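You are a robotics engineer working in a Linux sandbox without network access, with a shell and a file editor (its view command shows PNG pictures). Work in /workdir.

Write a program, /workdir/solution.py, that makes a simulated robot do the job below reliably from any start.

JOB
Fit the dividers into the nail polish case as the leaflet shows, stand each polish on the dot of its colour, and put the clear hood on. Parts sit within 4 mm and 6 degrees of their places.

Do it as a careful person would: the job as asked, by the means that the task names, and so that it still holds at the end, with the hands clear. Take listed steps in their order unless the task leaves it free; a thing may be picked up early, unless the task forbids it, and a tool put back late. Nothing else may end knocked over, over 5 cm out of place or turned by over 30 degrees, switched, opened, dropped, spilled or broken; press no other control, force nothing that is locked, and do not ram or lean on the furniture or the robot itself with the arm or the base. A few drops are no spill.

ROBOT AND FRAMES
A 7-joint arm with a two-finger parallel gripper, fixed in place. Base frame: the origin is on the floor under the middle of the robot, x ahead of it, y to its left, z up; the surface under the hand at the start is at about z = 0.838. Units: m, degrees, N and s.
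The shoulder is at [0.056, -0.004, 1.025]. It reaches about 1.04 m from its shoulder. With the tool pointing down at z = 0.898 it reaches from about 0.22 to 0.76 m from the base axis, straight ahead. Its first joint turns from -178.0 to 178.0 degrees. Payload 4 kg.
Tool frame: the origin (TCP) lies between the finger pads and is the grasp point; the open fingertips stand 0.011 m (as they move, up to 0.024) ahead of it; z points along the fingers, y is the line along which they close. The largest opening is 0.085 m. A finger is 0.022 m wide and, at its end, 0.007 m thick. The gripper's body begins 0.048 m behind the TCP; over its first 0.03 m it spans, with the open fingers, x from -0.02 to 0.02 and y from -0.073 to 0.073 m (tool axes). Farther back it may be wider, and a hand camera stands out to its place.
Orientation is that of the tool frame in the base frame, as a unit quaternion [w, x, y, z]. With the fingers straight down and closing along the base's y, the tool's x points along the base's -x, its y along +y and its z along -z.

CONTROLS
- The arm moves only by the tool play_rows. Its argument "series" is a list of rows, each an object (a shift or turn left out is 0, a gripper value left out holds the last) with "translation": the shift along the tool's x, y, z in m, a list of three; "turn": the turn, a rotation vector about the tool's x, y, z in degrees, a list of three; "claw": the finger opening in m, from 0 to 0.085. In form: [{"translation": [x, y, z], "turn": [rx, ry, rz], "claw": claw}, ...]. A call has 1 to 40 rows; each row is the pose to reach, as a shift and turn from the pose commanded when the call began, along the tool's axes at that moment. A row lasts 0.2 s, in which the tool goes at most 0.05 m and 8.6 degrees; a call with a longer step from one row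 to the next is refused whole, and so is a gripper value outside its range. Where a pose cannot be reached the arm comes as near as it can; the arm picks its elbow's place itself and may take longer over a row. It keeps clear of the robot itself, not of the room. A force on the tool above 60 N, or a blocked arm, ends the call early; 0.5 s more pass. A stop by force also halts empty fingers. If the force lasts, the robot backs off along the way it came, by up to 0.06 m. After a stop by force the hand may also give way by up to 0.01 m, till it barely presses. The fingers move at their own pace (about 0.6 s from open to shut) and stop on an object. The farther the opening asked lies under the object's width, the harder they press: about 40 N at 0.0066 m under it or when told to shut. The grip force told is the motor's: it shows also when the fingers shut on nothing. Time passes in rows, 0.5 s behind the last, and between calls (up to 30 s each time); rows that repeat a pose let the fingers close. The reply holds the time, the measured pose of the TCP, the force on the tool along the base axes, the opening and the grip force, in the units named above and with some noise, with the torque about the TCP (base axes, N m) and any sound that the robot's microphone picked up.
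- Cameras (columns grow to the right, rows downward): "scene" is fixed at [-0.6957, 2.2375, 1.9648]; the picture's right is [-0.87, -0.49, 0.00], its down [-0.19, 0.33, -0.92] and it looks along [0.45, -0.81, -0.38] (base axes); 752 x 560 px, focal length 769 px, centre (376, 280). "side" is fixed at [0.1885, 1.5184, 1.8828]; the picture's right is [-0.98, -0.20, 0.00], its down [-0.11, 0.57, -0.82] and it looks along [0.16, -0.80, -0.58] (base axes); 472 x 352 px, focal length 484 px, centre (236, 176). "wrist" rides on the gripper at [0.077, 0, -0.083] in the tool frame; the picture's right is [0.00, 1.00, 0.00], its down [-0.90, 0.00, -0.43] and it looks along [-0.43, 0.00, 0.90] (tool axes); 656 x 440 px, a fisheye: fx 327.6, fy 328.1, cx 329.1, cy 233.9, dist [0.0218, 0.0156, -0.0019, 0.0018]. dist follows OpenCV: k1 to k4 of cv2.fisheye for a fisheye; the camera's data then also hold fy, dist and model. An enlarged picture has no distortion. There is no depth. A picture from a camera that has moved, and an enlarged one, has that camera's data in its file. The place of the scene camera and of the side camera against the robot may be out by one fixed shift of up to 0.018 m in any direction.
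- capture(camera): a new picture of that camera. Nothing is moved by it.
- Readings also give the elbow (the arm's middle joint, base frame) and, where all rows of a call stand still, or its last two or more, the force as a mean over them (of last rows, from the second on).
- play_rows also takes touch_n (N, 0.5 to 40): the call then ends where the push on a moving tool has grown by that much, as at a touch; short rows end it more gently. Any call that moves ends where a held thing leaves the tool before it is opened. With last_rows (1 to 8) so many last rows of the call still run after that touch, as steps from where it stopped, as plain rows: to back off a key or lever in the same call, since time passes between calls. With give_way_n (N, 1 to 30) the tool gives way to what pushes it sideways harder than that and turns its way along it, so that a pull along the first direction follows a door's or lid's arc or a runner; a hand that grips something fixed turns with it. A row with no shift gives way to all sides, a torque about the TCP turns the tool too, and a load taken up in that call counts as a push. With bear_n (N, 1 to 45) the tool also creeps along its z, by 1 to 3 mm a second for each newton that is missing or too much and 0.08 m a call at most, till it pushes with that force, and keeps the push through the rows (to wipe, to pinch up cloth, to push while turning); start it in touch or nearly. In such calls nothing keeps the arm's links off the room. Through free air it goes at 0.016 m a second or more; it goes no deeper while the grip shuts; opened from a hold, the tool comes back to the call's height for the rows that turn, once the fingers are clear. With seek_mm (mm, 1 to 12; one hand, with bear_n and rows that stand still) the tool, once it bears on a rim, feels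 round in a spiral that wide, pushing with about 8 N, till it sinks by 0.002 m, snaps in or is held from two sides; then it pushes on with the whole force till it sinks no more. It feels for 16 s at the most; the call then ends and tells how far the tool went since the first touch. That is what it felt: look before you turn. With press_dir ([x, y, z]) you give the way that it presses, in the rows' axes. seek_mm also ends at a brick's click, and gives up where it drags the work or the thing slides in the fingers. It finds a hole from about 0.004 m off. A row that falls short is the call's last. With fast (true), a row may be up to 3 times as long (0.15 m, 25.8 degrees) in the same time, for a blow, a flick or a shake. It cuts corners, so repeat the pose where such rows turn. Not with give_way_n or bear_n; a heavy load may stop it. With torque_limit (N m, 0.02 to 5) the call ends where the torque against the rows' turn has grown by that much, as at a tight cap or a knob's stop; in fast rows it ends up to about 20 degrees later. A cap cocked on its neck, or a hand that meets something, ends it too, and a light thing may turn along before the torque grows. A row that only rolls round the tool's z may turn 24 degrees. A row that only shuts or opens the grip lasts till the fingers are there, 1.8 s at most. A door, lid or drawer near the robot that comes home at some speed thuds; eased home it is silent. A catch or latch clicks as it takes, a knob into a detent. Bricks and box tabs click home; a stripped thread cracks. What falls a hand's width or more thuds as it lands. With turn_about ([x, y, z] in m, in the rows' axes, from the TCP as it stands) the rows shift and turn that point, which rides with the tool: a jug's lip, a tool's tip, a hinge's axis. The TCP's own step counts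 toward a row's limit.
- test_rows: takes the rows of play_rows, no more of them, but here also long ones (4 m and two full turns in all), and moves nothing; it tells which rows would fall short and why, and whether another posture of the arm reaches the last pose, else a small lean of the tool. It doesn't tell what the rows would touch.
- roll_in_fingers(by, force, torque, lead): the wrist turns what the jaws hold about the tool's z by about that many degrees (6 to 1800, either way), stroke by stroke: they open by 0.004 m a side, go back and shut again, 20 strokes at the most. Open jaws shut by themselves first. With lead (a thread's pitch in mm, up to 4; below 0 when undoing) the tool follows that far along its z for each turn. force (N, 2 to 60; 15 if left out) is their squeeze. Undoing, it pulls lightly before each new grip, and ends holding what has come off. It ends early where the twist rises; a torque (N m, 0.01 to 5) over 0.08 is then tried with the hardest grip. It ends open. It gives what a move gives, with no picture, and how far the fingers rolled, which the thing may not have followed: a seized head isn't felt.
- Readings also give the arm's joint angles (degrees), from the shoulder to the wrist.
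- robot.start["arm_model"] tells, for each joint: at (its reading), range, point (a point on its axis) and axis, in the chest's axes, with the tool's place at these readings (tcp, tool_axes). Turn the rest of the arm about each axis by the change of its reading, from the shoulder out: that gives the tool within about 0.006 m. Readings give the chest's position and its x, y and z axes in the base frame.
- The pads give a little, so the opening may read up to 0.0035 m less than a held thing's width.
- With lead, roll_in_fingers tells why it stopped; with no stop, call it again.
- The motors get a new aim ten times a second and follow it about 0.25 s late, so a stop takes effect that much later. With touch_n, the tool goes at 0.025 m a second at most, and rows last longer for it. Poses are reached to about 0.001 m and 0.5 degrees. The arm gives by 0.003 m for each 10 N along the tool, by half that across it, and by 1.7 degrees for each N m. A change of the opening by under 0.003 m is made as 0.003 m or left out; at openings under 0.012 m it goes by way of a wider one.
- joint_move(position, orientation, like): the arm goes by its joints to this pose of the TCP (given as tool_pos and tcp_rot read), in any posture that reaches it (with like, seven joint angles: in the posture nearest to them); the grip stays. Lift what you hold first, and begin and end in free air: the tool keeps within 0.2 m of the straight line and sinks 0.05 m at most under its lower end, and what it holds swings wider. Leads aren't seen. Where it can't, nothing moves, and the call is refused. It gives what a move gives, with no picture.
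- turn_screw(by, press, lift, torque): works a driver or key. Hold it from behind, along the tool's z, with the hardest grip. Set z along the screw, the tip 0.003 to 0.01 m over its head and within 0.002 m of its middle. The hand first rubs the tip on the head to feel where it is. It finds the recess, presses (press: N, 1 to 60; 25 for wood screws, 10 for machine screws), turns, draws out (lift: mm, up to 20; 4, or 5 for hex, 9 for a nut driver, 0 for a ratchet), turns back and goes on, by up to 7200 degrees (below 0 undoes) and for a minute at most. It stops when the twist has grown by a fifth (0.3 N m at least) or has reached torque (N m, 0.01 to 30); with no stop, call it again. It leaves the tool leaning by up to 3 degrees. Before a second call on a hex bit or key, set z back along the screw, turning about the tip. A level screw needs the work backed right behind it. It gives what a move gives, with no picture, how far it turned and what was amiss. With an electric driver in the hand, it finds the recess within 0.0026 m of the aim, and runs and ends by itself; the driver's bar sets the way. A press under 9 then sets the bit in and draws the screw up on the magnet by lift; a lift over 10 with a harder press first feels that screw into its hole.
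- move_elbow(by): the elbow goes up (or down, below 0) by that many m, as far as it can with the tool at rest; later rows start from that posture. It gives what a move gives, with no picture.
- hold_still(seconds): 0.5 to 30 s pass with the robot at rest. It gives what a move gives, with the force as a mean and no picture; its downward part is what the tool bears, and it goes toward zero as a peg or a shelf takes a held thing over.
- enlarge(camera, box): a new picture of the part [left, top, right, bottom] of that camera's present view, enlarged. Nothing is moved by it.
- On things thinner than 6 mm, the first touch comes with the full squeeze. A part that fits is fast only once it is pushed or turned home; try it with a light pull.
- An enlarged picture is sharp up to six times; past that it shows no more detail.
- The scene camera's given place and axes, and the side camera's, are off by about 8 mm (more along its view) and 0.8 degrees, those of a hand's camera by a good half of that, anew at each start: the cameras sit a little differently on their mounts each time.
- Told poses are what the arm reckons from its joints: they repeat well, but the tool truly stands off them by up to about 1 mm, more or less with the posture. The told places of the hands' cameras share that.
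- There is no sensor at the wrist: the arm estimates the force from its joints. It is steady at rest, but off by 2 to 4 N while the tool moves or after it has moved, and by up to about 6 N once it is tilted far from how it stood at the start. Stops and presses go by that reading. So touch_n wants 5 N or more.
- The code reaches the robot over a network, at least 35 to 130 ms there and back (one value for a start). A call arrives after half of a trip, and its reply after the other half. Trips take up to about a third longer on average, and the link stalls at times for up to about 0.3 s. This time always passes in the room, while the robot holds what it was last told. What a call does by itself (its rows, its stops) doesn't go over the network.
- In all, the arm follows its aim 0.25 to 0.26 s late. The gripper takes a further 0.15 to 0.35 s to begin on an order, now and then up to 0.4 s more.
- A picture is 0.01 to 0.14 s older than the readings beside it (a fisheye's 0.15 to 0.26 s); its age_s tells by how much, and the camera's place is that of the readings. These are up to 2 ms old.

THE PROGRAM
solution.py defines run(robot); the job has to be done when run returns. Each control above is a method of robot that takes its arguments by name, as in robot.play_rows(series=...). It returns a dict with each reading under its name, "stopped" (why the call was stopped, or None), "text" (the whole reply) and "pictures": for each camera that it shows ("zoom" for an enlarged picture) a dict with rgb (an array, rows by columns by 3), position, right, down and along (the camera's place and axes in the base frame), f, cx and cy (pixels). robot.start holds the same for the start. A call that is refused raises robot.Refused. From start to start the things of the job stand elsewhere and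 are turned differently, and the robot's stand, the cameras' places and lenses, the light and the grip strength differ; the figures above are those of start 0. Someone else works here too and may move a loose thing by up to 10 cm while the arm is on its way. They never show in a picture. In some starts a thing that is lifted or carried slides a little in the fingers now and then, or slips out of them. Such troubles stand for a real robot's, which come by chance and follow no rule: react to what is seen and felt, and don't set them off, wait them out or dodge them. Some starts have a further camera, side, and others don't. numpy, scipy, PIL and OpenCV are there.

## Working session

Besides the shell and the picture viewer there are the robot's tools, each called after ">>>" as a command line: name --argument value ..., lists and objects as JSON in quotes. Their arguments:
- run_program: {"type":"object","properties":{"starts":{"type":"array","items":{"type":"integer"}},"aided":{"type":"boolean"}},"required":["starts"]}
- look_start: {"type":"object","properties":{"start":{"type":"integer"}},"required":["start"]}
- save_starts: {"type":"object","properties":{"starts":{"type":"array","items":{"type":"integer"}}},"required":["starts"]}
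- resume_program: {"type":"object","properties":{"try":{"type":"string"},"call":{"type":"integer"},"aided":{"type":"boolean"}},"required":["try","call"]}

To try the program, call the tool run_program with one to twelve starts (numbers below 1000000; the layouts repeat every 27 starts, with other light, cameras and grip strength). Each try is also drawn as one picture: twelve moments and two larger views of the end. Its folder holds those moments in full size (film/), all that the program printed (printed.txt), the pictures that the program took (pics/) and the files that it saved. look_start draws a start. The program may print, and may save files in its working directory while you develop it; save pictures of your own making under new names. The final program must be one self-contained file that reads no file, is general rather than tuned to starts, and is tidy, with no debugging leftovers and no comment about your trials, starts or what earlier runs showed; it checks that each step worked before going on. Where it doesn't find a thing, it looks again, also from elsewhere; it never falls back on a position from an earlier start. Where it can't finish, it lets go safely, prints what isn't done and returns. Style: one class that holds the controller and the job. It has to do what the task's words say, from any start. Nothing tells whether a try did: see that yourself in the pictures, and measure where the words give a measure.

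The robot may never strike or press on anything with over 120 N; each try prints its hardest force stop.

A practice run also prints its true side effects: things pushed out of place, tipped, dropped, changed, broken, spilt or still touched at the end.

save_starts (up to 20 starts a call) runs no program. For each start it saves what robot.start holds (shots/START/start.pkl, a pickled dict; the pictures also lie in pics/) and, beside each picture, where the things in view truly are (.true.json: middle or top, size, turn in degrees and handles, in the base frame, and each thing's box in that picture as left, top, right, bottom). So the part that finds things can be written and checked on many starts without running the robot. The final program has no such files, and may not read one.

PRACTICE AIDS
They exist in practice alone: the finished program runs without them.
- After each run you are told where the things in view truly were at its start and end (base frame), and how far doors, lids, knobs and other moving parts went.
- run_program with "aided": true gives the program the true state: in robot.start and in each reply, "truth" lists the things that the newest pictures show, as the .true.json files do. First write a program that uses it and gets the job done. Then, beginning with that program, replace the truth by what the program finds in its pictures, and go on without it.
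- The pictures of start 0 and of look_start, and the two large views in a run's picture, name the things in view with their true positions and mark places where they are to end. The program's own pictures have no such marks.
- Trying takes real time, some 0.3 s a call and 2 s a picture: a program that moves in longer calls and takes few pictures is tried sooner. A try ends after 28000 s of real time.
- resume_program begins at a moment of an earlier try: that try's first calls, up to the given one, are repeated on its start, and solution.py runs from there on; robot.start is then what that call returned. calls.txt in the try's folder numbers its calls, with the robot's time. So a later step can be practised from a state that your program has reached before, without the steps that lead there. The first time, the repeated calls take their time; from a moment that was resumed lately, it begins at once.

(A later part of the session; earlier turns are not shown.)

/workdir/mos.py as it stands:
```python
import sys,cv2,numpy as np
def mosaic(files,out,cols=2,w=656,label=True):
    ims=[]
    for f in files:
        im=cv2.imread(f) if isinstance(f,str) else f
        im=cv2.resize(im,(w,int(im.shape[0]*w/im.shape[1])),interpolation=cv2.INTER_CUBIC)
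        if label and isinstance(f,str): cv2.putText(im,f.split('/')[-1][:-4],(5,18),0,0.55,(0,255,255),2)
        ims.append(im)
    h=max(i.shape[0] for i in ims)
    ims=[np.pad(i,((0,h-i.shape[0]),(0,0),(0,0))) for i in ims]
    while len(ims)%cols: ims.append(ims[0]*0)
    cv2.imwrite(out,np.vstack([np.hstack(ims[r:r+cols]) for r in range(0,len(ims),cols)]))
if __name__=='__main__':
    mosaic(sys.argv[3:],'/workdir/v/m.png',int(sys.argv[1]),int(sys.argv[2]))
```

>>> run_program --starts '[256,257,258,259,260,261,262,263]'

```text
start 256: the program ran to its end; ended at 647 s after 354 calls; force stops 0; side effects: none; picture: runs/043_start256/film.png
truly, at the start (base frame, m): nail polish case middle [0.492, -0.012, 0.861], turned 6.0 degrees; long grey divider middle [0.549, -0.139, 0.863], turned -5.0 degrees; short brown divider middle [0.542, -0.214, 0.863], turned -5.0 degrees; long grey divider middle [0.545, -0.177, 0.863], turned -5.0 degrees; short brown divider middle [0.539, -0.252, 0.863], turned -5.0 degrees; blue nail polish middle [0.542, 0.208, 0.882], turned 45.0 degrees; yellow nail polish middle [0.486, 0.362, 0.882], turned -21.0 degrees; pink nail polish middle [0.536, 0.116, 0.882], turned 80.0 degrees; teal nail polish middle [0.464, 0.146, 0.882], turned -36.0 degrees; red nail polish middle [0.602, 0.239, 0.882], turned 29.0 degrees; white nail polish middle [0.575, 0.38, 0.882], turned -27.0 degrees; purple nail polish middle [0.54, 0.296, 0.882], turned -86.0 degrees; orange nail polish middle [0.612, 0.17, 0.882], turned -128.0 degrees; green nail polish middle [0.593, 0.33, 0.882], turned -86.0 degrees; clear hood middle [0.53, -0.352, 0.898], turned -95.0 degrees; polish board middle [0.54, 0.236, 0.842],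 turned -86.0 degrees
truly, at the end (base frame, m): nail polish case middle [0.492, -0.012, 0.861], turned 6.0 degrees; long grey divider middle [0.49, 0.008, 0.867], turned 7.0 degrees; short brown divider middle [0.515, -0.009, 0.867], turned -84.0 degrees; long grey divider middle [0.495, -0.032, 0.867], turned 6.0 degrees; short brown divider middle [0.47, -0.015, 0.867], turned -83.0 degrees; blue nail polish middle [0.487, 0.029, 0.886], turned 20.0 degrees; yellow nail polish middle [0.543, -0.047, 0.886], turned -180.0 degrees; pink nail polish middle [0.446, -0.017, 0.886], turned 12.0 degrees; teal nail polish middle [0.533, 0.033, 0.886], turned -44.0 degrees; red nail polish middle [0.451, -0.055, 0.886], turned -130.0 degrees; white nail polish middle [0.493, -0.012, 0.886], turned -36.0 degrees; purple nail polish middle [0.442, 0.023, 0.886], turned -109.0 degrees; orange nail polish middle [0.497, -0.051, 0.886], turned 103.0 degrees; green nail polish middle [0.538, -0.008, 0.886], turned -64.0 degrees; clear hood middle [0.494, -0.012, 0.902], turned 6.0 degrees; straightener jaw middle [0.75, -0.071, 0.886], turned to 8.0 degrees (shut 0.0, open 8.0)
truly, parts that move: wax warmer dial turns from 0 (shut) to 180 (open) degrees: 0 at the start, 0 to 0 on the way, 0 at the end; straightener jaw turns from 0 (shut) to 8 (open) degrees: 8 at the start, 8 to 8 on the way, 8 at the end; steamer nozzle turns from 0 (shut) to 30 (open) degrees: -0 at the start, -0 to -0 on the way, -0 at the end; make-up mirror head turns from 0 (shut) to 25 (open) degrees: 0 at the start, 0 to 0 on the way, 0 at the end
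The case is assembled.

start 257: the program ran to its end; ended at 637 s after 351 calls; force stops 0; side effects: none; picture: runs/043_start257/film.png
truly, at the start (base frame, m): nail polish case middle [0.46, 0.341, 0.861], turned -41.0 degrees; long grey divider middle [0.553, 0.263, 0.863], turned 44.0 degrees; short brown divider middle [0.606, 0.208, 0.863], turned 44.0 degrees; long grey divider middle [0.579, 0.236, 0.863], turned 44.0 degrees; short brown divider middle [0.632, 0.181, 0.863], turned 44.0 degrees; blue nail polish middle [0.157, 0.634, 0.882], turned -50.0 degrees; yellow nail polish middle [0.196, 0.588, 0.882], turned -50.0 degrees; pink nail polish middle [0.232, 0.529, 0.882], turned -16.0 degrees; teal nail polish middle [0.306, 0.456, 0.882], turned -74.0 degrees; red nail polish middle [0.319, 0.646, 0.882], turned 177.0 degrees; white nail polish middle [0.294, 0.565, 0.882], turned -23.0 degrees; purple nail polish middle [0.243, 0.616, 0.882], turned 171.0 degrees; orange nail polish middle [0.375, 0.567, 0.882], turned 85.0 degrees; green nail polish middle [0.24, 0.704, 0.882], turned 148.0 degrees; clear hood middle [0.702, 0.109, 0.898], turned -46.0 degrees
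truly, at the end (base frame, m): nail polish case middle [0.46, 0.341, 0.861], turned -41.0 degrees; long grey divider middle [0.473, 0.357, 0.867], turned -41.0 degrees; short brown divider middle [0.477, 0.326, 0.867], turned 49.0 degrees; long grey divider middle [0.447, 0.327, 0.867], turned -41.0 degrees; short brown divider middle [0.443, 0.357, 0.867], turned 49.0 degrees; blue nail polish middle [0.486, 0.372, 0.886], turned -64.0 degrees; yellow nail polish middle [0.467, 0.282, 0.886], turned -46.0 degrees; pink nail polish middle [0.425, 0.372, 0.886], turned -42.0 degrees; teal nail polish middle [0.52, 0.342, 0.886], turned -100.0 degrees; red nail polish middle [0.399, 0.342, 0.886], turned 151.0 degrees; white nail polish middle [0.459, 0.343, 0.886], turned -49.0 degrees; purple nail polish middle [0.451, 0.402, 0.886], turned 160.0 degrees; orange nail polish middle [0.432, 0.312, 0.886], turned 27.0 degrees; green nail polish middle [0.494, 0.312, 0.886], turned 107.0 degrees; clear hood middle [0.461, 0.342, 0.902], turned -41.0 degrees; straightener jaw middle [0.651, 0.48, 0.886], turned to 8.0 degrees (shut 0.0, open 8.0)
truly, parts that move: wax warmer dial turns from 0 (shut) to 180 (open) degrees: 0 at the start, 0 to 0 on the way, 0 at the end; straightener jaw turns from 0 (shut) to 8 (open) degrees: 8 at the start, 8 to 8 on the way, 8 at the end; steamer nozzle turns from 0 (shut) to 30 (open) degrees: -0 at the start, -0 to -0 on the way, -0 at the end; make-up mirror head turns from 0 (shut) to 25 (open) degrees: 0 at the start, 0 to 0 on the way, 0 at the end; hair straightener switch slides from 0 (shut) to 10 (open) mm: 0 at the start, 0 to 0 on the way, 0 at the end
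The case is assembled.

start 258: the program ran to its end; ended at 653 s after 355 calls; force stops 0; side effects: none; picture: runs/043_start258/film.png
truly, at the start (base frame, m): nail polish case middle [0.55, 0.0, 0.861], turned -90.0 degrees; long grey divider middle [0.532, -0.15, 0.863], turned 1.0 degrees; short brown divider middle [0.533, -0.226, 0.863], turned 1.0 degrees; long grey divider middle [0.533, -0.188, 0.863], turned 1.0 degrees; short brown divider middle [0.534, -0.264, 0.863], turned 1.0 degrees; blue nail polish middle [0.404, 0.303, 0.852], turned -91.0 degrees; yellow nail polish middle [0.402, 0.153, 0.852], turned 90.0 degrees; pink nail polish middle [0.566, 0.128, 0.882], turned -110.0 degrees; teal nail polish middle [0.632, 0.138, 0.882], turned 51.0 degrees; red nail polish middle [0.568, 0.193, 0.882], turned -154.0 degrees; white nail polish middle [0.546, 0.272, 0.882], turned 72.0 degrees; purple nail polish middle [0.614, 0.378, 0.882], turned -167.0 degrees; orange nail polish middle [0.54, 0.368, 0.882], turned -92.0 degrees; clear hood middle [0.536, -0.364, 0.898], turned -89.0 degrees; polish board middle [0.555, 0.255, 0.842], turned -90.0 degrees; wax warmer dial middle [0.665, 0.21, 0.878], turned to 0.0 degrees (shut 0.0, open 180.0)
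truly, at the end (base frame, m): nail polish case middle [0.55, 0.0, 0.861], turned -90.0 degrees; long grey divider middle [0.57, 0.0, 0.867], turned 90.0 degrees; short brown divider middle [0.551, -0.023, 0.867], turned 0.0 degrees; long grey divider middle [0.53, 0.0, 0.867], turned 90.0 degrees; short brown divider middle [0.549, 0.023, 0.867], turned 0.0 degrees; blue nail polish middle [0.591, -0.001, 0.886], turned -48.0 degrees; yellow nail polish middle [0.511, -0.045, 0.886], turned -47.0 degrees; pink nail polish middle [0.55, 0.046, 0.886], turned -126.0 degrees; teal nail polish middle [0.59, -0.046, 0.886], turned 81.0 degrees; red nail polish middle [0.51, 0.046, 0.886], turned 158.0 degrees; white nail polish middle [0.549, 0.0, 0.886], turned 43.0 degrees; purple nail polish middle [0.591, 0.046, 0.886], turned -2.0 degrees; orange nail polish middle [0.511, 0.0, 0.886], turned -29.0 degrees; green nail polish middle [0.55, -0.046, 0.886], turned 65.0 degrees; clear hood middle [0.551, 0.0, 0.902], turned -90.0 degrees; straightener jaw middle [0.75, -0.071, 0.886], turned to 8.0 degrees (shut 0.0, open 8.0)
truly, parts that move: wax warmer dial turns from 0 (shut) to 180 (open) degrees: 0 at the start, 0 to 0 on the way, 0 at the end; straightener jaw turns from 0 (shut) to 8 (open) degrees: 8 at the start, 8 to 8 on the way, 8 at the end; steamer nozzle turns from 0 (shut) to 30 (open) degrees: -0 at the start, -0 to -0 on the way, -0 at the end; make-up mirror head turns from 0 (shut) to 25 (open) degrees: 0 at the start, 0 to 0 on the way, 0 at the end; nail drawer slides from 0 (shut) to 360 (open) mm: 0 at the start, 0 to 0 on the way, 0 at the end
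The case is assembled.

start 259: the program ran to its end; ended at 672 s after 349 calls; force stops 0; side effects: none; picture: runs/043_start259/film.png
truly, at the start (base frame, m): nail polish case middle [0.389, 0.46, 0.861], turned -45.0 degrees; long grey divider middle [0.549, 0.368, 0.863], turned 42.0 degrees; short brown divider middle [0.6, 0.312, 0.863], turned 42.0 degrees; long grey divider middle [0.575, 0.34, 0.863], turned 42.0 degrees; short brown divider middle [0.626, 0.284, 0.863], turned 42.0 degrees; blue nail polish middle [0.074, 0.693, 0.882], turned 122.0 degrees; yellow nail polish middle [0.111, 0.657, 0.882], turned 163.0 degrees; pink nail polish middle [0.218, 0.613, 0.882], turned 140.0 degrees; teal nail polish middle [0.328, 0.602, 0.882], turned -170.0 degrees; red nail polish middle [0.26, 0.585, 0.882], turned 130.0 degrees; white nail polish middle [0.17, 0.636, 0.882], turned 53.0 degrees; purple nail polish middle [0.161, 0.486, 0.852], turned -46.0 degrees; orange nail polish middle [0.254, 0.681, 0.882], turned -140.0 degrees; green nail polish middle [0.16, 0.791, 0.882], turned 146.0 degrees; clear hood middle [0.693, 0.21, 0.898], turned -48.0 degrees; polish board middle [0.21, 0.641, 0.842], turned -40.0 degrees
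truly, at the end (base frame, m): nail polish case middle [0.389, 0.46, 0.861], turned -45.0 degrees; long grey divider middle [0.403, 0.474, 0.867], turned 135.0 degrees; short brown divider middle [0.405, 0.444, 0.867], turned 45.0 degrees; long grey divider middle [0.375, 0.446, 0.867], turned 135.0 degrees; short brown divider middle [0.373, 0.477, 0.867], turned 45.0 degrees; blue nail polish middle [0.418, 0.489, 0.886], turned -73.0 degrees; yellow nail polish middle [0.393, 0.399, 0.886], turned 133.0 degrees; pink nail polish middle [0.356, 0.492, 0.886], turned 110.0 degrees; teal nail polish middle [0.449, 0.456, 0.886], turned -140.0 degrees; red nail polish middle [0.329, 0.464, 0.886], turned 130.0 degrees; white nail polish middle [0.389, 0.46, 0.886], turned 24.0 degrees; purple nail polish middle [0.385, 0.52, 0.886], turned -173.0 degrees; orange nail polish middle [0.36, 0.432, 0.886], turned 174.0 degrees; green nail polish middle [0.421, 0.427, 0.886], turned 56.0 degrees; clear hood middle [0.388, 0.461, 0.902], turned -45.0 degrees; straightener jaw middle [0.58, 0.551, 0.886], turned to 8.0 degrees (shut 0.0, open 8.0)
truly, parts that move: straightener jaw turns from 0 (shut) to 8 (open) degrees: 8 at the start, 8 to 8 on the way, 8 at the end; wax warmer dial turns from 0 (shut) to 180 (open) degrees: 0 at the start, 0 to 0 on the way, 0 at the end; steamer nozzle turns from 0 (shut) to 30 (open) degrees: -0 at the start, -0 to -0 on the way, -0 at the end; make-up mirror head turns from 0 (shut) to 25 (open) degrees: 0 at the start, 0 to 0 on the way, 0 at the end; nail drawer slides from 0 (shut) to 360 (open) mm: 0 at the start, 0 to 0 on the way, 0 at the end
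The case is assembled.

start 260: the program ran to its end; ended at 817 s after 440 calls; force stops 0; side effects: none; picture: runs/043_start260/film.png
truly, at the start (base frame, m): nail polish case middle [0.441, 0.36, 0.861], turned -51.0 degrees; long grey divider middle [0.536, 0.276, 0.863], turned 48.0 degrees; short brown divider middle [0.593, 0.225, 0.863], turned 48.0 degrees; long grey divider middle [0.565, 0.25, 0.863], turned 48.0 degrees; short brown divider middle [0.621, 0.199, 0.863], turned 48.0 degrees; blue nail polish middle [0.163, 0.594, 0.882], turned -167.0 degrees; yellow nail polish middle [0.297, 0.588, 0.882], turned -88.0 degrees; pink nail polish middle [0.236, 0.534, 0.882], turned 164.0 degrees; teal nail polish middle [0.329, 0.431, 0.882], turned 58.0 degrees; red nail polish middle [0.339, 0.536, 0.882], turned -18.0 degrees; white nail polish middle [0.216, 0.691, 0.882], turned 151.0 degrees; purple nail polish middle [0.256, 0.486, 0.882], turned 30.0 degrees; orange nail polish middle [0.377, 0.494, 0.882], turned 80.0 degrees; green nail polish middle [0.331, 0.694, 0.852], turned 129.0 degrees; clear hood middle [0.695, 0.132, 0.898], turned -42.0 degrees; divider board middle [0.637, 0.184, 0.848], turned -42.0 degrees
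truly, at the end (base frame, m): nail polish case middle [0.441, 0.36, 0.861], turned -51.0 degrees; long grey divider middle [0.457, 0.372, 0.867], turned 129.0 degrees; short brown divider middle [0.456, 0.342, 0.867], turned 39.0 degrees; long grey divider middle [0.426, 0.347, 0.867], turned 129.0 degrees; short brown divider middle [0.427, 0.378, 0.867], turned -142.0 degrees; blue nail polish middle [0.472, 0.384, 0.886], turned -80.0 degrees; yellow nail polish middle [0.439, 0.299, 0.886], turned -140.0 degrees; pink nail polish middle [0.412, 0.395, 0.886], turned 128.0 degrees; teal nail polish middle [0.501, 0.349, 0.886], turned -52.0 degrees; red nail polish middle [0.381, 0.37, 0.886], turned -84.0 degrees; white nail polish middle [0.44, 0.359, 0.886], turned 24.0 degrees; purple nail polish middle [0.443, 0.42, 0.886], turned 69.0 degrees; orange nail polish middle [0.41, 0.335, 0.886], turned 13.0 degrees; green nail polish middle [0.469, 0.322, 0.886], turned -167.0 degrees; clear hood middle [0.441, 0.36, 0.902], turned -52.0 degrees; straightener jaw middle [0.651, 0.48, 0.886], turned to 8.0 degrees (shut 0.0, open 8.0)
truly, parts that move: wax warmer dial turns from 0 (shut) to 180 (open) degrees: 0 at the start, 0 to 0 on the way, 0 at the end; straightener jaw turns from 0 (shut) to 8 (open) degrees: 8 at the start, 8 to 8 on the way, 8 at the end; steamer nozzle turns from 0 (shut) to 30 (open) degrees: -0 at the start, -0 to -0 on the way, -0 at the end; make-up mirror head turns from 0 (shut) to 25 (open) degrees: 0 at the start, 0 to 0 on the way, 0 at the end; nail drawer slides from 0 (shut) to 360 (open) mm: 0 at the start, 0 to 0 on the way, 0 at the end; facial steamer power button slides from 0 (shut) to 2 (open) mm: -0 at the start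, -0 to -0 on the way, -0 at the end
Trouble: the brown 1 part slipped out of the fingers
The case is assembled.

start 261: the program ran to its end; ended at 765 s after 397 calls; force stops 0; side effects: none; picture: runs/043_start261/film.png
truly, at the start (base frame, m): nail polish case middle [0.542, -0.185, 0.861], turned -98.0 degrees; long grey divider middle [0.651, -0.337, 0.863], turned -2.0 degrees; short brown divider middle [0.648, -0.413, 0.863], turned -2.0 degrees; long grey divider middle [0.649, -0.375, 0.863], turned -2.0 degrees; short brown divider middle [0.647, -0.451, 0.863], turned -2.0 degrees; blue nail polish middle [0.466, 0.215, 0.852], turned -86.0 degrees; yellow nail polish middle [0.559, 0.042, 0.882], turned -86.0 degrees; pink nail polish middle [0.675, -0.025, 0.882], turned -131.0 degrees; teal nail polish middle [0.454, 0.096, 0.852], turned 91.0 degrees; red nail polish middle [0.682, 0.06, 0.882], turned 175.0 degrees; white nail polish middle [0.618, 0.062, 0.882], turned -106.0 degrees; purple nail polish middle [0.584, 0.119, 0.882], turned 172.0 degrees; orange nail polish middle [0.682, 0.11, 0.882], turned -2.0 degrees; green nail polish middle [0.645, 0.214, 0.882], turned 136.0 degrees; clear hood middle [0.643, -0.551, 0.898], turned -92.0 degrees
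truly, at the end (base frame, m): nail polish case middle [0.542, -0.185, 0.861], turned -98.0 degrees; long grey divider middle [0.562, -0.188, 0.867], turned -99.0 degrees; short brown divider middle [0.538, -0.208, 0.867], turned -8.0 degrees; long grey divider middle [0.522, -0.182, 0.867], turned -99.0 degrees; short brown divider middle [0.546, -0.162, 0.867], turned -8.0 degrees; blue nail polish middle [0.581, -0.192, 0.886], turned 48.0 degrees; yellow nail polish middle [0.495, -0.224, 0.886], turned -111.0 degrees; pink nail polish middle [0.548, -0.14, 0.886], turned -64.0 degrees; teal nail polish middle [0.575, -0.236, 0.886], turned 100.0 degrees; red nail polish middle [0.509, -0.134, 0.886], turned 16.0 degrees; white nail polish middle [0.54, -0.184, 0.886], turned -145.0 degrees; purple nail polish middle [0.589, -0.145, 0.886], turned 148.0 degrees; orange nail polish middle [0.502, -0.18, 0.886], turned -114.0 degrees; green nail polish middle [0.535, -0.23, 0.886], turned -127.0 degrees; clear hood middle [0.543, -0.186, 0.902], turned -98.0 degrees; straightener jaw middle [0.8, -0.221, 0.886], turned to 8.0 degrees (shut 0.0, open 8.0)
truly, parts that move: straightener jaw turns from 0 (shut) to 8 (open) degrees: 8 at the start, 8 to 8 on the way, 8 at the end; steamer nozzle turns from 0 (shut) to 30 (open) degrees: -0 at the start, -0 to -0 on the way, -0 at the end; make-up mirror head turns from 0 (shut) to 25 (open) degrees: 0 at the start, 0 to 0 on the way, 0 at the end; nail drawer slides from 0 (shut) to 360 (open) mm: 0 at the start, 0 to 0 on the way, 0 at the end; facial steamer power button slides from 0 (shut) to 2 (open) mm: -0 at the start, -0 to -0 on the way, -0 at the end; hair straightener switch slides from 0 (shut) to 10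 (open) mm: 0 at the start, 0 to 0 on the way, 0 at the end; wax warmer dial turns from 0 (shut) to 180 (open) degrees: 0 at the start, 0 to 0 on the way, 0 at the end
Trouble: the teal part is not where it should be
The case is assembled.

start 262: the program ran to its end; ended at 649 s after 353 calls; force stops 0; side effects: none; picture: runs/043_start262/film.png
truly, at the start (base frame, m): nail polish case middle [0.442, 0.384, 0.861], turned -49.0 degrees; long grey divider middle [0.547, 0.292, 0.863], turned 43.0 degrees; short brown divider middle [0.599, 0.237, 0.863], turned 43.0 degrees; long grey divider middle [0.573, 0.265, 0.863], turned 43.0 degrees; short brown divider middle [0.625, 0.209, 0.863], turned 43.0 degrees; blue nail polish middle [0.306, 0.646, 0.882], turned 108.0 degrees; yellow nail polish middle [0.423, 0.542, 0.882], turned -16.0 degrees; pink nail polish middle [0.278, 0.579, 0.882], turned -133.0 degrees; teal nail polish middle [0.136, 0.609, 0.882], turned 140.0 degrees; red nail polish middle [0.196, 0.645, 0.882], turned -115.0 degrees; white nail polish middle [0.152, 0.492, 0.852], turned 138.0 degrees; purple nail polish middle [0.346, 0.534, 0.882], turned -143.0 degrees; orange nail polish middle [0.271, 0.378, 0.852], turned -49.0 degrees; green nail polish middle [0.276, 0.496, 0.882], turned 26.0 degrees; clear hood middle [0.694, 0.137, 0.898], turned -47.0 degrees; polish board middle [0.28, 0.571, 0.842], turned -44.0 degrees
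truly, at the end (base frame, m): nail polish case middle [0.442, 0.384, 0.861], turned -49.0 degrees; long grey divider middle [0.458, 0.397, 0.867], turned 132.0 degrees; short brown divider middle [0.458, 0.367, 0.867], turned 41.0 degrees; long grey divider middle [0.428, 0.371, 0.867], turned 131.0 degrees; short brown divider middle [0.428, 0.401, 0.867], turned 42.0 degrees; blue nail polish middle [0.471, 0.411, 0.886], turned 44.0 degrees; yellow nail polish middle [0.443, 0.323, 0.886], turned -110.0 degrees; pink nail polish middle [0.411, 0.419, 0.886], turned -151.0 degrees; teal nail polish middle [0.502, 0.376, 0.886], turned 152.0 degrees; red nail polish middle [0.382, 0.391, 0.886], turned -39.0 degrees; white nail polish middle [0.442, 0.384, 0.886], turned -146.0 degrees; purple nail polish middle [0.441, 0.444, 0.886], turned -162.0 degrees; orange nail polish middle [0.413, 0.357, 0.886], turned 158.0 degrees; green nail polish middle [0.472, 0.349, 0.886], turned 10.0 degrees; clear hood middle [0.443, 0.385, 0.902], turned -48.0 degrees; straightener jaw middle [0.651, 0.48, 0.886], turned to 8.0 degrees (shut 0.0, open 8.0)
truly, parts that move: wax warmer dial turns from 0 (shut) to 180 (open) degrees: 0 at the start, 0 to 0 on the way, 0 at the end; straightener jaw turns from 0 (shut) to 8 (open) degrees: 8 at the start, 8 to 8 on the way, 8 at the end; steamer nozzle turns from 0 (shut) to 30 (open) degrees: -0 at the start, -0 to -0 on the way, -0 at the end; make-up mirror head turns from 0 (shut) to 25 (open) degrees: 0 at the start, 0 to 0 on the way, 0 at the end
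The case is assembled.

start 263: the program ran to its end; ended at 878 s after 462 calls; force stops 0; side effects: none; picture: runs/043_start263/film.png
truly, at the start (base frame, m): nail polish case middle [0.443, 0.382, 0.861], turned -41.0 degrees; long grey divider middle [0.556, 0.269, 0.863], turned 49.0 degrees; short brown divider middle [0.614, 0.219, 0.863], turned 49.0 degrees; long grey divider middle [0.585, 0.244, 0.863], turned 49.0 degrees; short brown divider middle [0.642, 0.194, 0.863], turned 49.0 degrees; blue nail polish middle [0.14, 0.611, 0.882], turned -43.0 degrees; yellow nail polish middle [0.25, 0.59, 0.882], turned 81.0 degrees; pink nail polish middle [0.408, 0.544, 0.882], turned 143.0 degrees; teal nail polish middle [0.272, 0.489, 0.882], turned -43.0 degrees; red nail polish middle [0.323, 0.632, 0.882], turned 99.0 degrees; white nail polish middle [0.175, 0.575, 0.882], turned 120.0 degrees; purple nail polish middle [0.347, 0.574, 0.882], turned 125.0 degrees; orange nail polish middle [0.32, 0.44, 0.882], turned 108.0 degrees; green nail polish middle [0.315, 0.528, 0.882], turned 121.0 degrees; clear hood middle [0.718, 0.129, 0.898], turned -41.0 degrees; polish board middle [0.267, 0.572, 0.842], turned -43.0 degrees
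truly, at the end (base frame, m): nail polish case middle [0.443, 0.382, 0.861], turned -41.0 degrees; long grey divider middle [0.457, 0.397, 0.867], turned -41.0 degrees; short brown divider middle [0.461, 0.367, 0.867], turned 49.0 degrees; long grey divider middle [0.43, 0.367, 0.867], turned -41.0 degrees; short brown divider middle [0.426, 0.397, 0.867], turned 49.0 degrees; blue nail polish middle [0.469, 0.412, 0.886], turned -39.0 degrees; yellow nail polish middle [0.452, 0.322, 0.886], turned 40.0 degrees; pink nail polish middle [0.408, 0.413, 0.886], turned 56.0 degrees; teal nail polish middle [0.503, 0.382, 0.886], turned -84.0 degrees; red nail polish middle [0.382, 0.382, 0.886], turned -50.0 degrees; white nail polish middle [0.443, 0.382, 0.886], turned 93.0 degrees; purple nail polish middle [0.435, 0.443, 0.886], turned 68.0 degrees; orange nail polish middle [0.417, 0.353, 0.886], turned 96.0 degrees; green nail polish middle [0.477, 0.351, 0.886], turned 94.0 degrees; clear hood middle [0.445, 0.383, 0.902], turned -41.0 degrees; straightener jaw middle [0.651, 0.48, 0.886], turned to 8.0 degrees (shut 0.0, open 8.0)
truly, parts that move: wax warmer dial turns from 0 (shut) to 180 (open) degrees: 0 at the start, 0 to 0 on the way, 0 at the end; straightener jaw turns from 0 (shut) to 8 (open) degrees: 8 at the start, 8 to 8 on the way, 8 at the end; steamer nozzle turns from 0 (shut) to 30 (open) degrees: -0 at the start, -0 to -0 on the way, -0 at the end; make-up mirror head turns from 0 (shut) to 25 (open) degrees: 0 at the start, 0 to 0 on the way, 0 at the end
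Trouble: the grey 2 part slipped out of the fingers
Trouble: the hood part slipped out of the fingers
The case is assembled.
```

```bash
cd /workdir; ls runs/043_start256 runs/042_start255; for d in runs/042_start* runs/043_start*; do echo "$d: $(cat $d/printed.txt | cut -c1-200 | tr '\n' '|')"; done; grep -rl "truly, at the end" runs/042_start255 runs/043_start256 2>/dev/null
```

```text
runs/042_start255:
calls.txt
film
film.png
pics
printed.txt
solution.py

runs/043_start256:
calls.txt
film
film.png
pics
printed.txt
solution.py
runs/042_start248: The case is assembled.|
runs/042_start249: The case is assembled.|
runs/042_start250: Trouble: the hood part slipped out of the fingers|The case is assembled.|
runs/042_start251: The case is assembled.|
runs/042_start252: The case is assembled.|
runs/042_start253: Trouble: the grey 1 part slipped out of the fingers|The case is assembled.|
runs/042_start254: The case is assembled.|
runs/042_start255: Trouble: the fingers missed the hood part|Trouble: the blue part slipped out of the fingers|Trouble: the pink part is not in sight|The case is assembled.|
runs/043_start256: The case is assembled.|
runs/043_start257: The case is assembled.|
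runs/043_start258: The case is assembled.|
runs/043_start259: The case is assembled.|
runs/043_start260: Trouble: the brown 1 part slipped out of the fingers|The case is assembled.|
runs/043_start261: Trouble: the teal part is not where it should be|The case is assembled.|
runs/043_start262: The case is assembled.|
runs/043_start263: Trouble: the grey 2 part slipped out of the fingers|Trouble: the hood part slipped out of the fingers|The case is assembled.|
```

View /workdir/runs/043_start263/film.png

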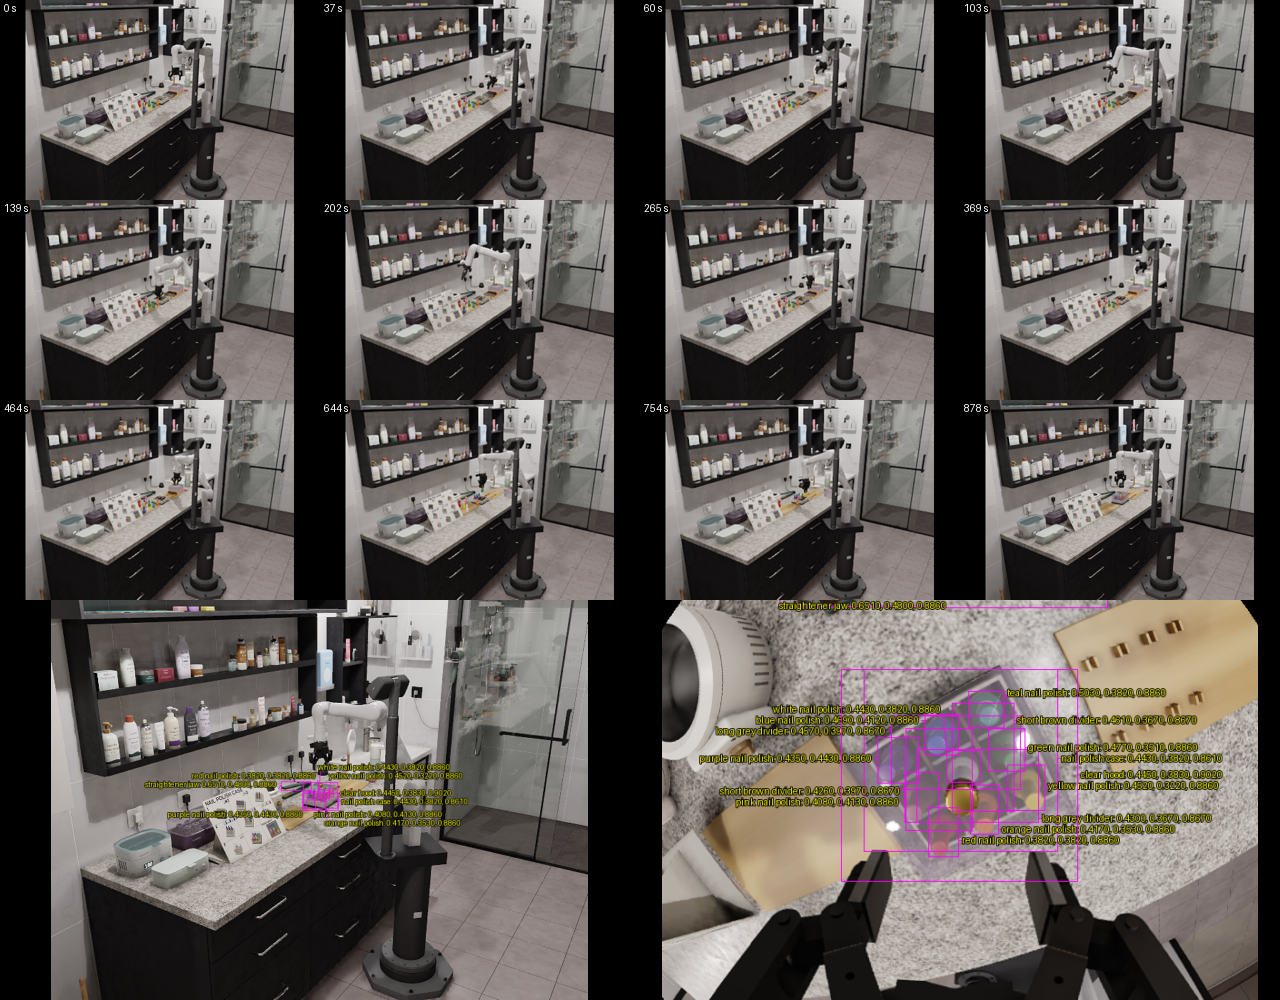

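View /workdir/runs/042_start255/film.png

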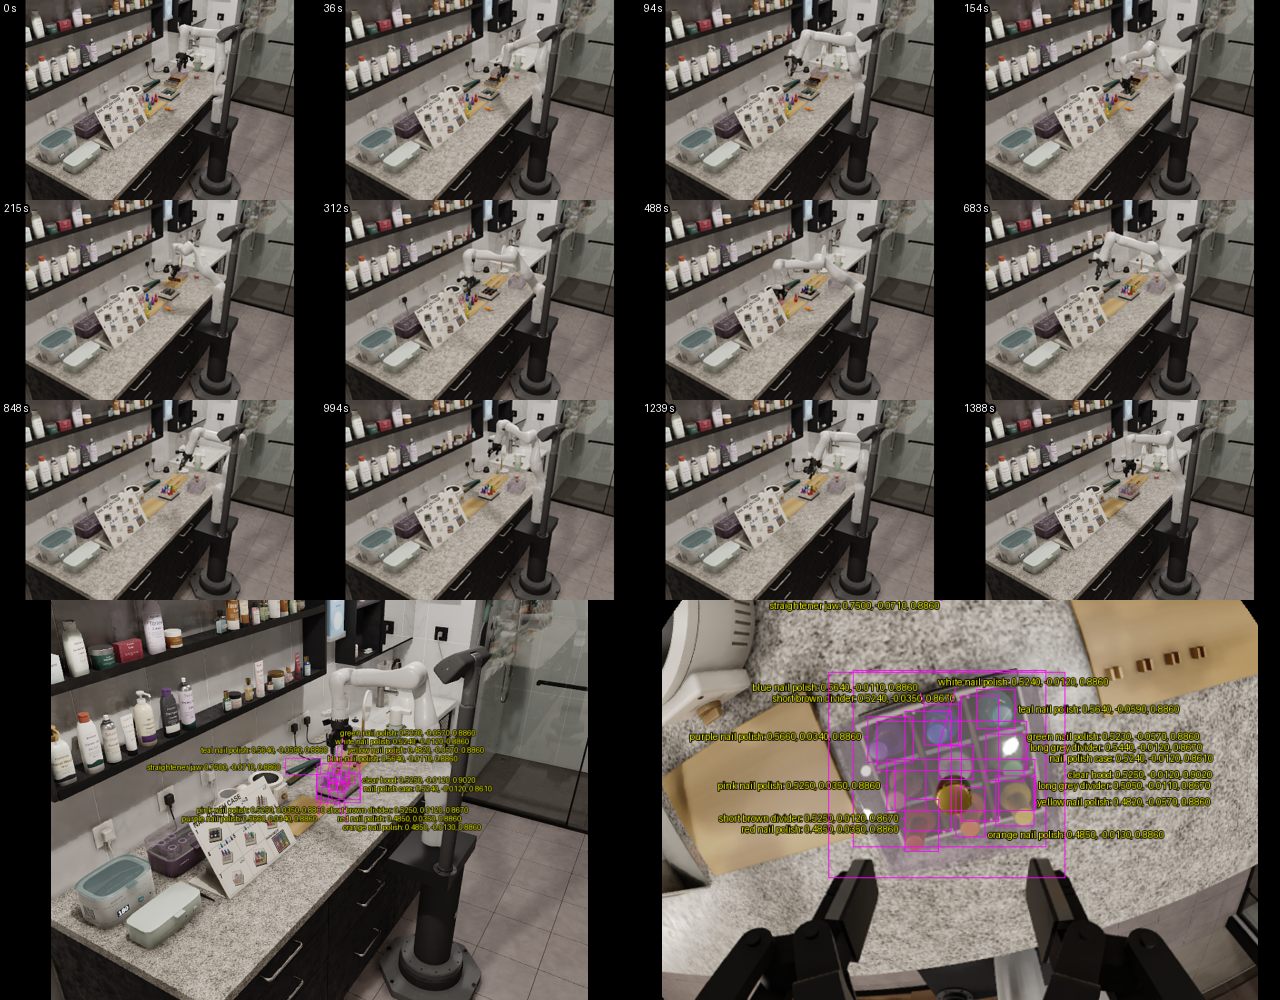

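```bash
cd /workdir && cat fin.py | head -50; cat > /tmp/end043.py <<'EOF'
import numpy as np
# case x,y,turn | 4 dividers (grey, brown, grey, brown) x,y,turn | blue yellow pink teal red white purple orange green | hood
D={
256:((492,-12,6),[(490,8,7),(515,-9,-84),(495,-32,6),(470,-15,-83)],[(487,29),(543,-47),(446,-17),(533,33),(451,-55),(493,-12),(442,23),(497,-51),(538,-8)],(494,-12,6)),
257:((460,341,-41),[(473,357,-41),(477,326,49),(447,327,-41),(443,357,49)],[(486,372),(467,282),(425,372),(520,342),(399,342),(459,343),(451,402),(432,312),(494,312)],(461,342,-41)),
258:((550,0,-90),[(570,0,90),(551,-23,0),(530,0,90),(549,23,0)],[(591,-1),(511,-45),(550,46),(590,-46),(510,46),(549,0),(591,46),(511,0),(550,-46)],(551,0,-90)),
259:((389,460,-45),[(403,474,135),(405,444,45),(375,446,135),(373,477,45)],[(418,489),(393,399),(356,492),(449,456),(329,464),(389,460),(385,520),(360,432),(421,427)],(388,461,-45)),
260:((441,360,-51),[(457,372,129),(456,342,39),(426,347,129),(427,378,-142)],[(472,384),(439,299),(412,395),(501,349),(381,370),(440,359),(443,420),(410,335),(469,322)],(441,360,-52)),
261:((542,-185,-98),[(562,-188,-99),(538,-208,-8),(522,-182,-99),(546,-162,-8)],[(581,-192),(495,-224),(548,-140),(575,-236),(509,-134),(540,-184),(589,-145),(502,-180),(535,-230)],(543,-186,-98)),
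262:((442,384,-49),[(458,397,132),(458,367,41),(428,371,131),(428,401,42)],[(471,411),(443,323),(411,419),(502,376),(382,391),(442,384),(441,444),(413,357),(472,349)],(443,385,-48)),
263:((443,382,-41),[(457,397,-41),(461,367,49),(430,367,-41),(426,397,49)],[(469,412),(452,322),(408,413),(503,382),(382,382),(443,382),(435,443),(417,353),(477,351)],(445,383,-41)),
}
names='blue yellow pink teal red white purple orange green'.split()
P=dict(teal=(46,40),blue=(0,40),purple=(-46,40),green=(46,0),white=(0,0),pink=(-46,0),yellow=(46,-40),orange=(0,-40),red=(-46,-40))
for s,(c,dv,b,h) in D.items():
    a=np.radians(c[2]);R=np.array([[np.cos(a),np.sin(a)],[-np.sin(a),np.cos(a)]])
    L=lambda p:R@(np.array(p[:2],float)-c[:2])
    eb=[np.linalg.norm(L(p)-P[n]) for n,p in zip(names,b)]
    ed=[np.linalg.norm(abs(L(p))-((0,20) if i%2==0 else (23,0))) for i,p in enumerate(dv)]
    ad=[abs((p[2]-c[2]-90*(i%2)+90)%180-90) for i,p in enumerate(dv)]
    print(s,'div %.1f mm %d deg'%(max(ed),max(ad)),'bottle %.1f'%max(eb),'hood %.1f mm %d deg'%(np.linalg.norm(L(h)),abs((h[2]-c[2]+90)%180-90)))
EOF
python3 /tmp/end043.py
```

```text
"""python3 fin.py runs...: true final errors (aided recordings)"""
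from dev import *
def final(run):
    R=records(run); last={}
    for _,_,rep in R:
        cnt={}
        for t in rep.get('truth',[]): cnt.setdefault(t['name'],[]).append(t)
        for k,v in cnt.items():
            if k not in last or len(v)>=len(last[k]): last[k]=v
    if 'nail polish case' not in last: return run+' no truth'
    c=last['nail polish case'][0]; case=flat_pose(*c['centre'][:2],FLOOR,np.radians(c['yaw'])); out=[]; worst=0
    for name in STEPS:
        k=kind_of(name); ts=last.get({'grey':'long grey divider','brown':'short brown divider','hood':'clear hood'}.get(k,k+' nail polish'),[])
        seat=case@seat_of(name); mid=seat[:3,3]+UP*{'grey':.017,'brown':.017,'hood':.052}.get(k,.036)
        if not ts: out.append(name+' ?'); continue
        t=min(ts,key=lambda t:np.linalg.norm(mid-t['centre'])); e=(np.array(t['centre'])-mid)@case[:3,:3]*1e3
        ang=max(t['tilt'],0 if k in DOTS else abs(wrap(t['yaw']-np.degrees(azimuth(seat[:3,0])),180)))
        worst=max(worst,np.linalg.norm(e))
        if np.linalg.norm(e)>2.2 or ang>2: out.append('%s %s a%d'%(name,e.round(1),ang))
    return '%s worst %.1f calls %d t %.0f %s'%(run,worst,len(R),[r['t'] for _,_,r in R if 't' in r][-1],out)
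if __name__=='__main__':
    for run in sys.argv[1:]: print(final(run))
256 div 1.1 mm 1 deg bottle 1.7 hood 2.0 mm 0 deg
257 div 1.1 mm 0 deg bottle 2.2 hood 1.4 mm 0 deg
258 div 1.0 mm 0 deg bottle 1.4 hood 1.0 mm 0 deg
259 div 0.8 mm 0 deg bottle 1.0 hood 1.4 mm 0 deg
260 div 0.7 mm 1 deg bottle 2.4 hood 0.0 mm 1 deg
261 div 0.8 mm 1 deg bottle 2.2 hood 1.4 mm 0 deg
262 div 1.1 mm 1 deg bottle 1.5 hood 1.4 mm 1 deg
263 div 0.9 mm 0 deg bottle 1.2 hood 2.2 mm 0 deg
```

```bash
cd /workdir && cat pj.py | head -40; head -3 runs/042_start255/calls.txt | cut -c1-300; ls runs/042_start255/pics | wc -l; ls runs/042_start255/pics | head -5; df -h . | tail -1
```

```text
# python3 pj.py run [lo hi] : list pictures of an unrecorded run; python3 pj.py run show n n n
import sys,glob,json,cv2,numpy as np
from mos import mosaic
run=sys.argv[1]
if len(sys.argv)>2 and sys.argv[2]=='show':
    ims=[]
    for n in sys.argv[3:]:
        p=glob.glob(f'runs/{run}/pics/{int(n):03d}_[zw]*.png')[0]; im=cv2.imread(p); cv2.putText(im,n,(10,40),0,1.3,(0,0,255),3); ims.append(im)
    mosaic(ims,'v/m.png',4 if len(ims)>6 else 3,420)
else:
    lo,hi=(int(a) for a in sys.argv[2:4]) if len(sys.argv)>3 else (0,9999)
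    for p in sorted(glob.glob(f'runs/{run}/pics/*.json')):
        n=int(p.split('/')[-1][:3] if p.split('/')[-1][3]=='_' else p.split('/')[-1][:4])
        if lo<=n<=hi and 'zoom' in p:
            d=json.load(open(p)); print(n,np.round(d['position'],2).tolist(),end=' | ')
1 4.8 s play_rows
2 5.7 s play_rows
3 10.7 s play_rows
590
000_scene.json
000_scene.png
000_side.json
000_side.png
000_wrist.json
/dev/vda        252G   18G   64G  22% /
```

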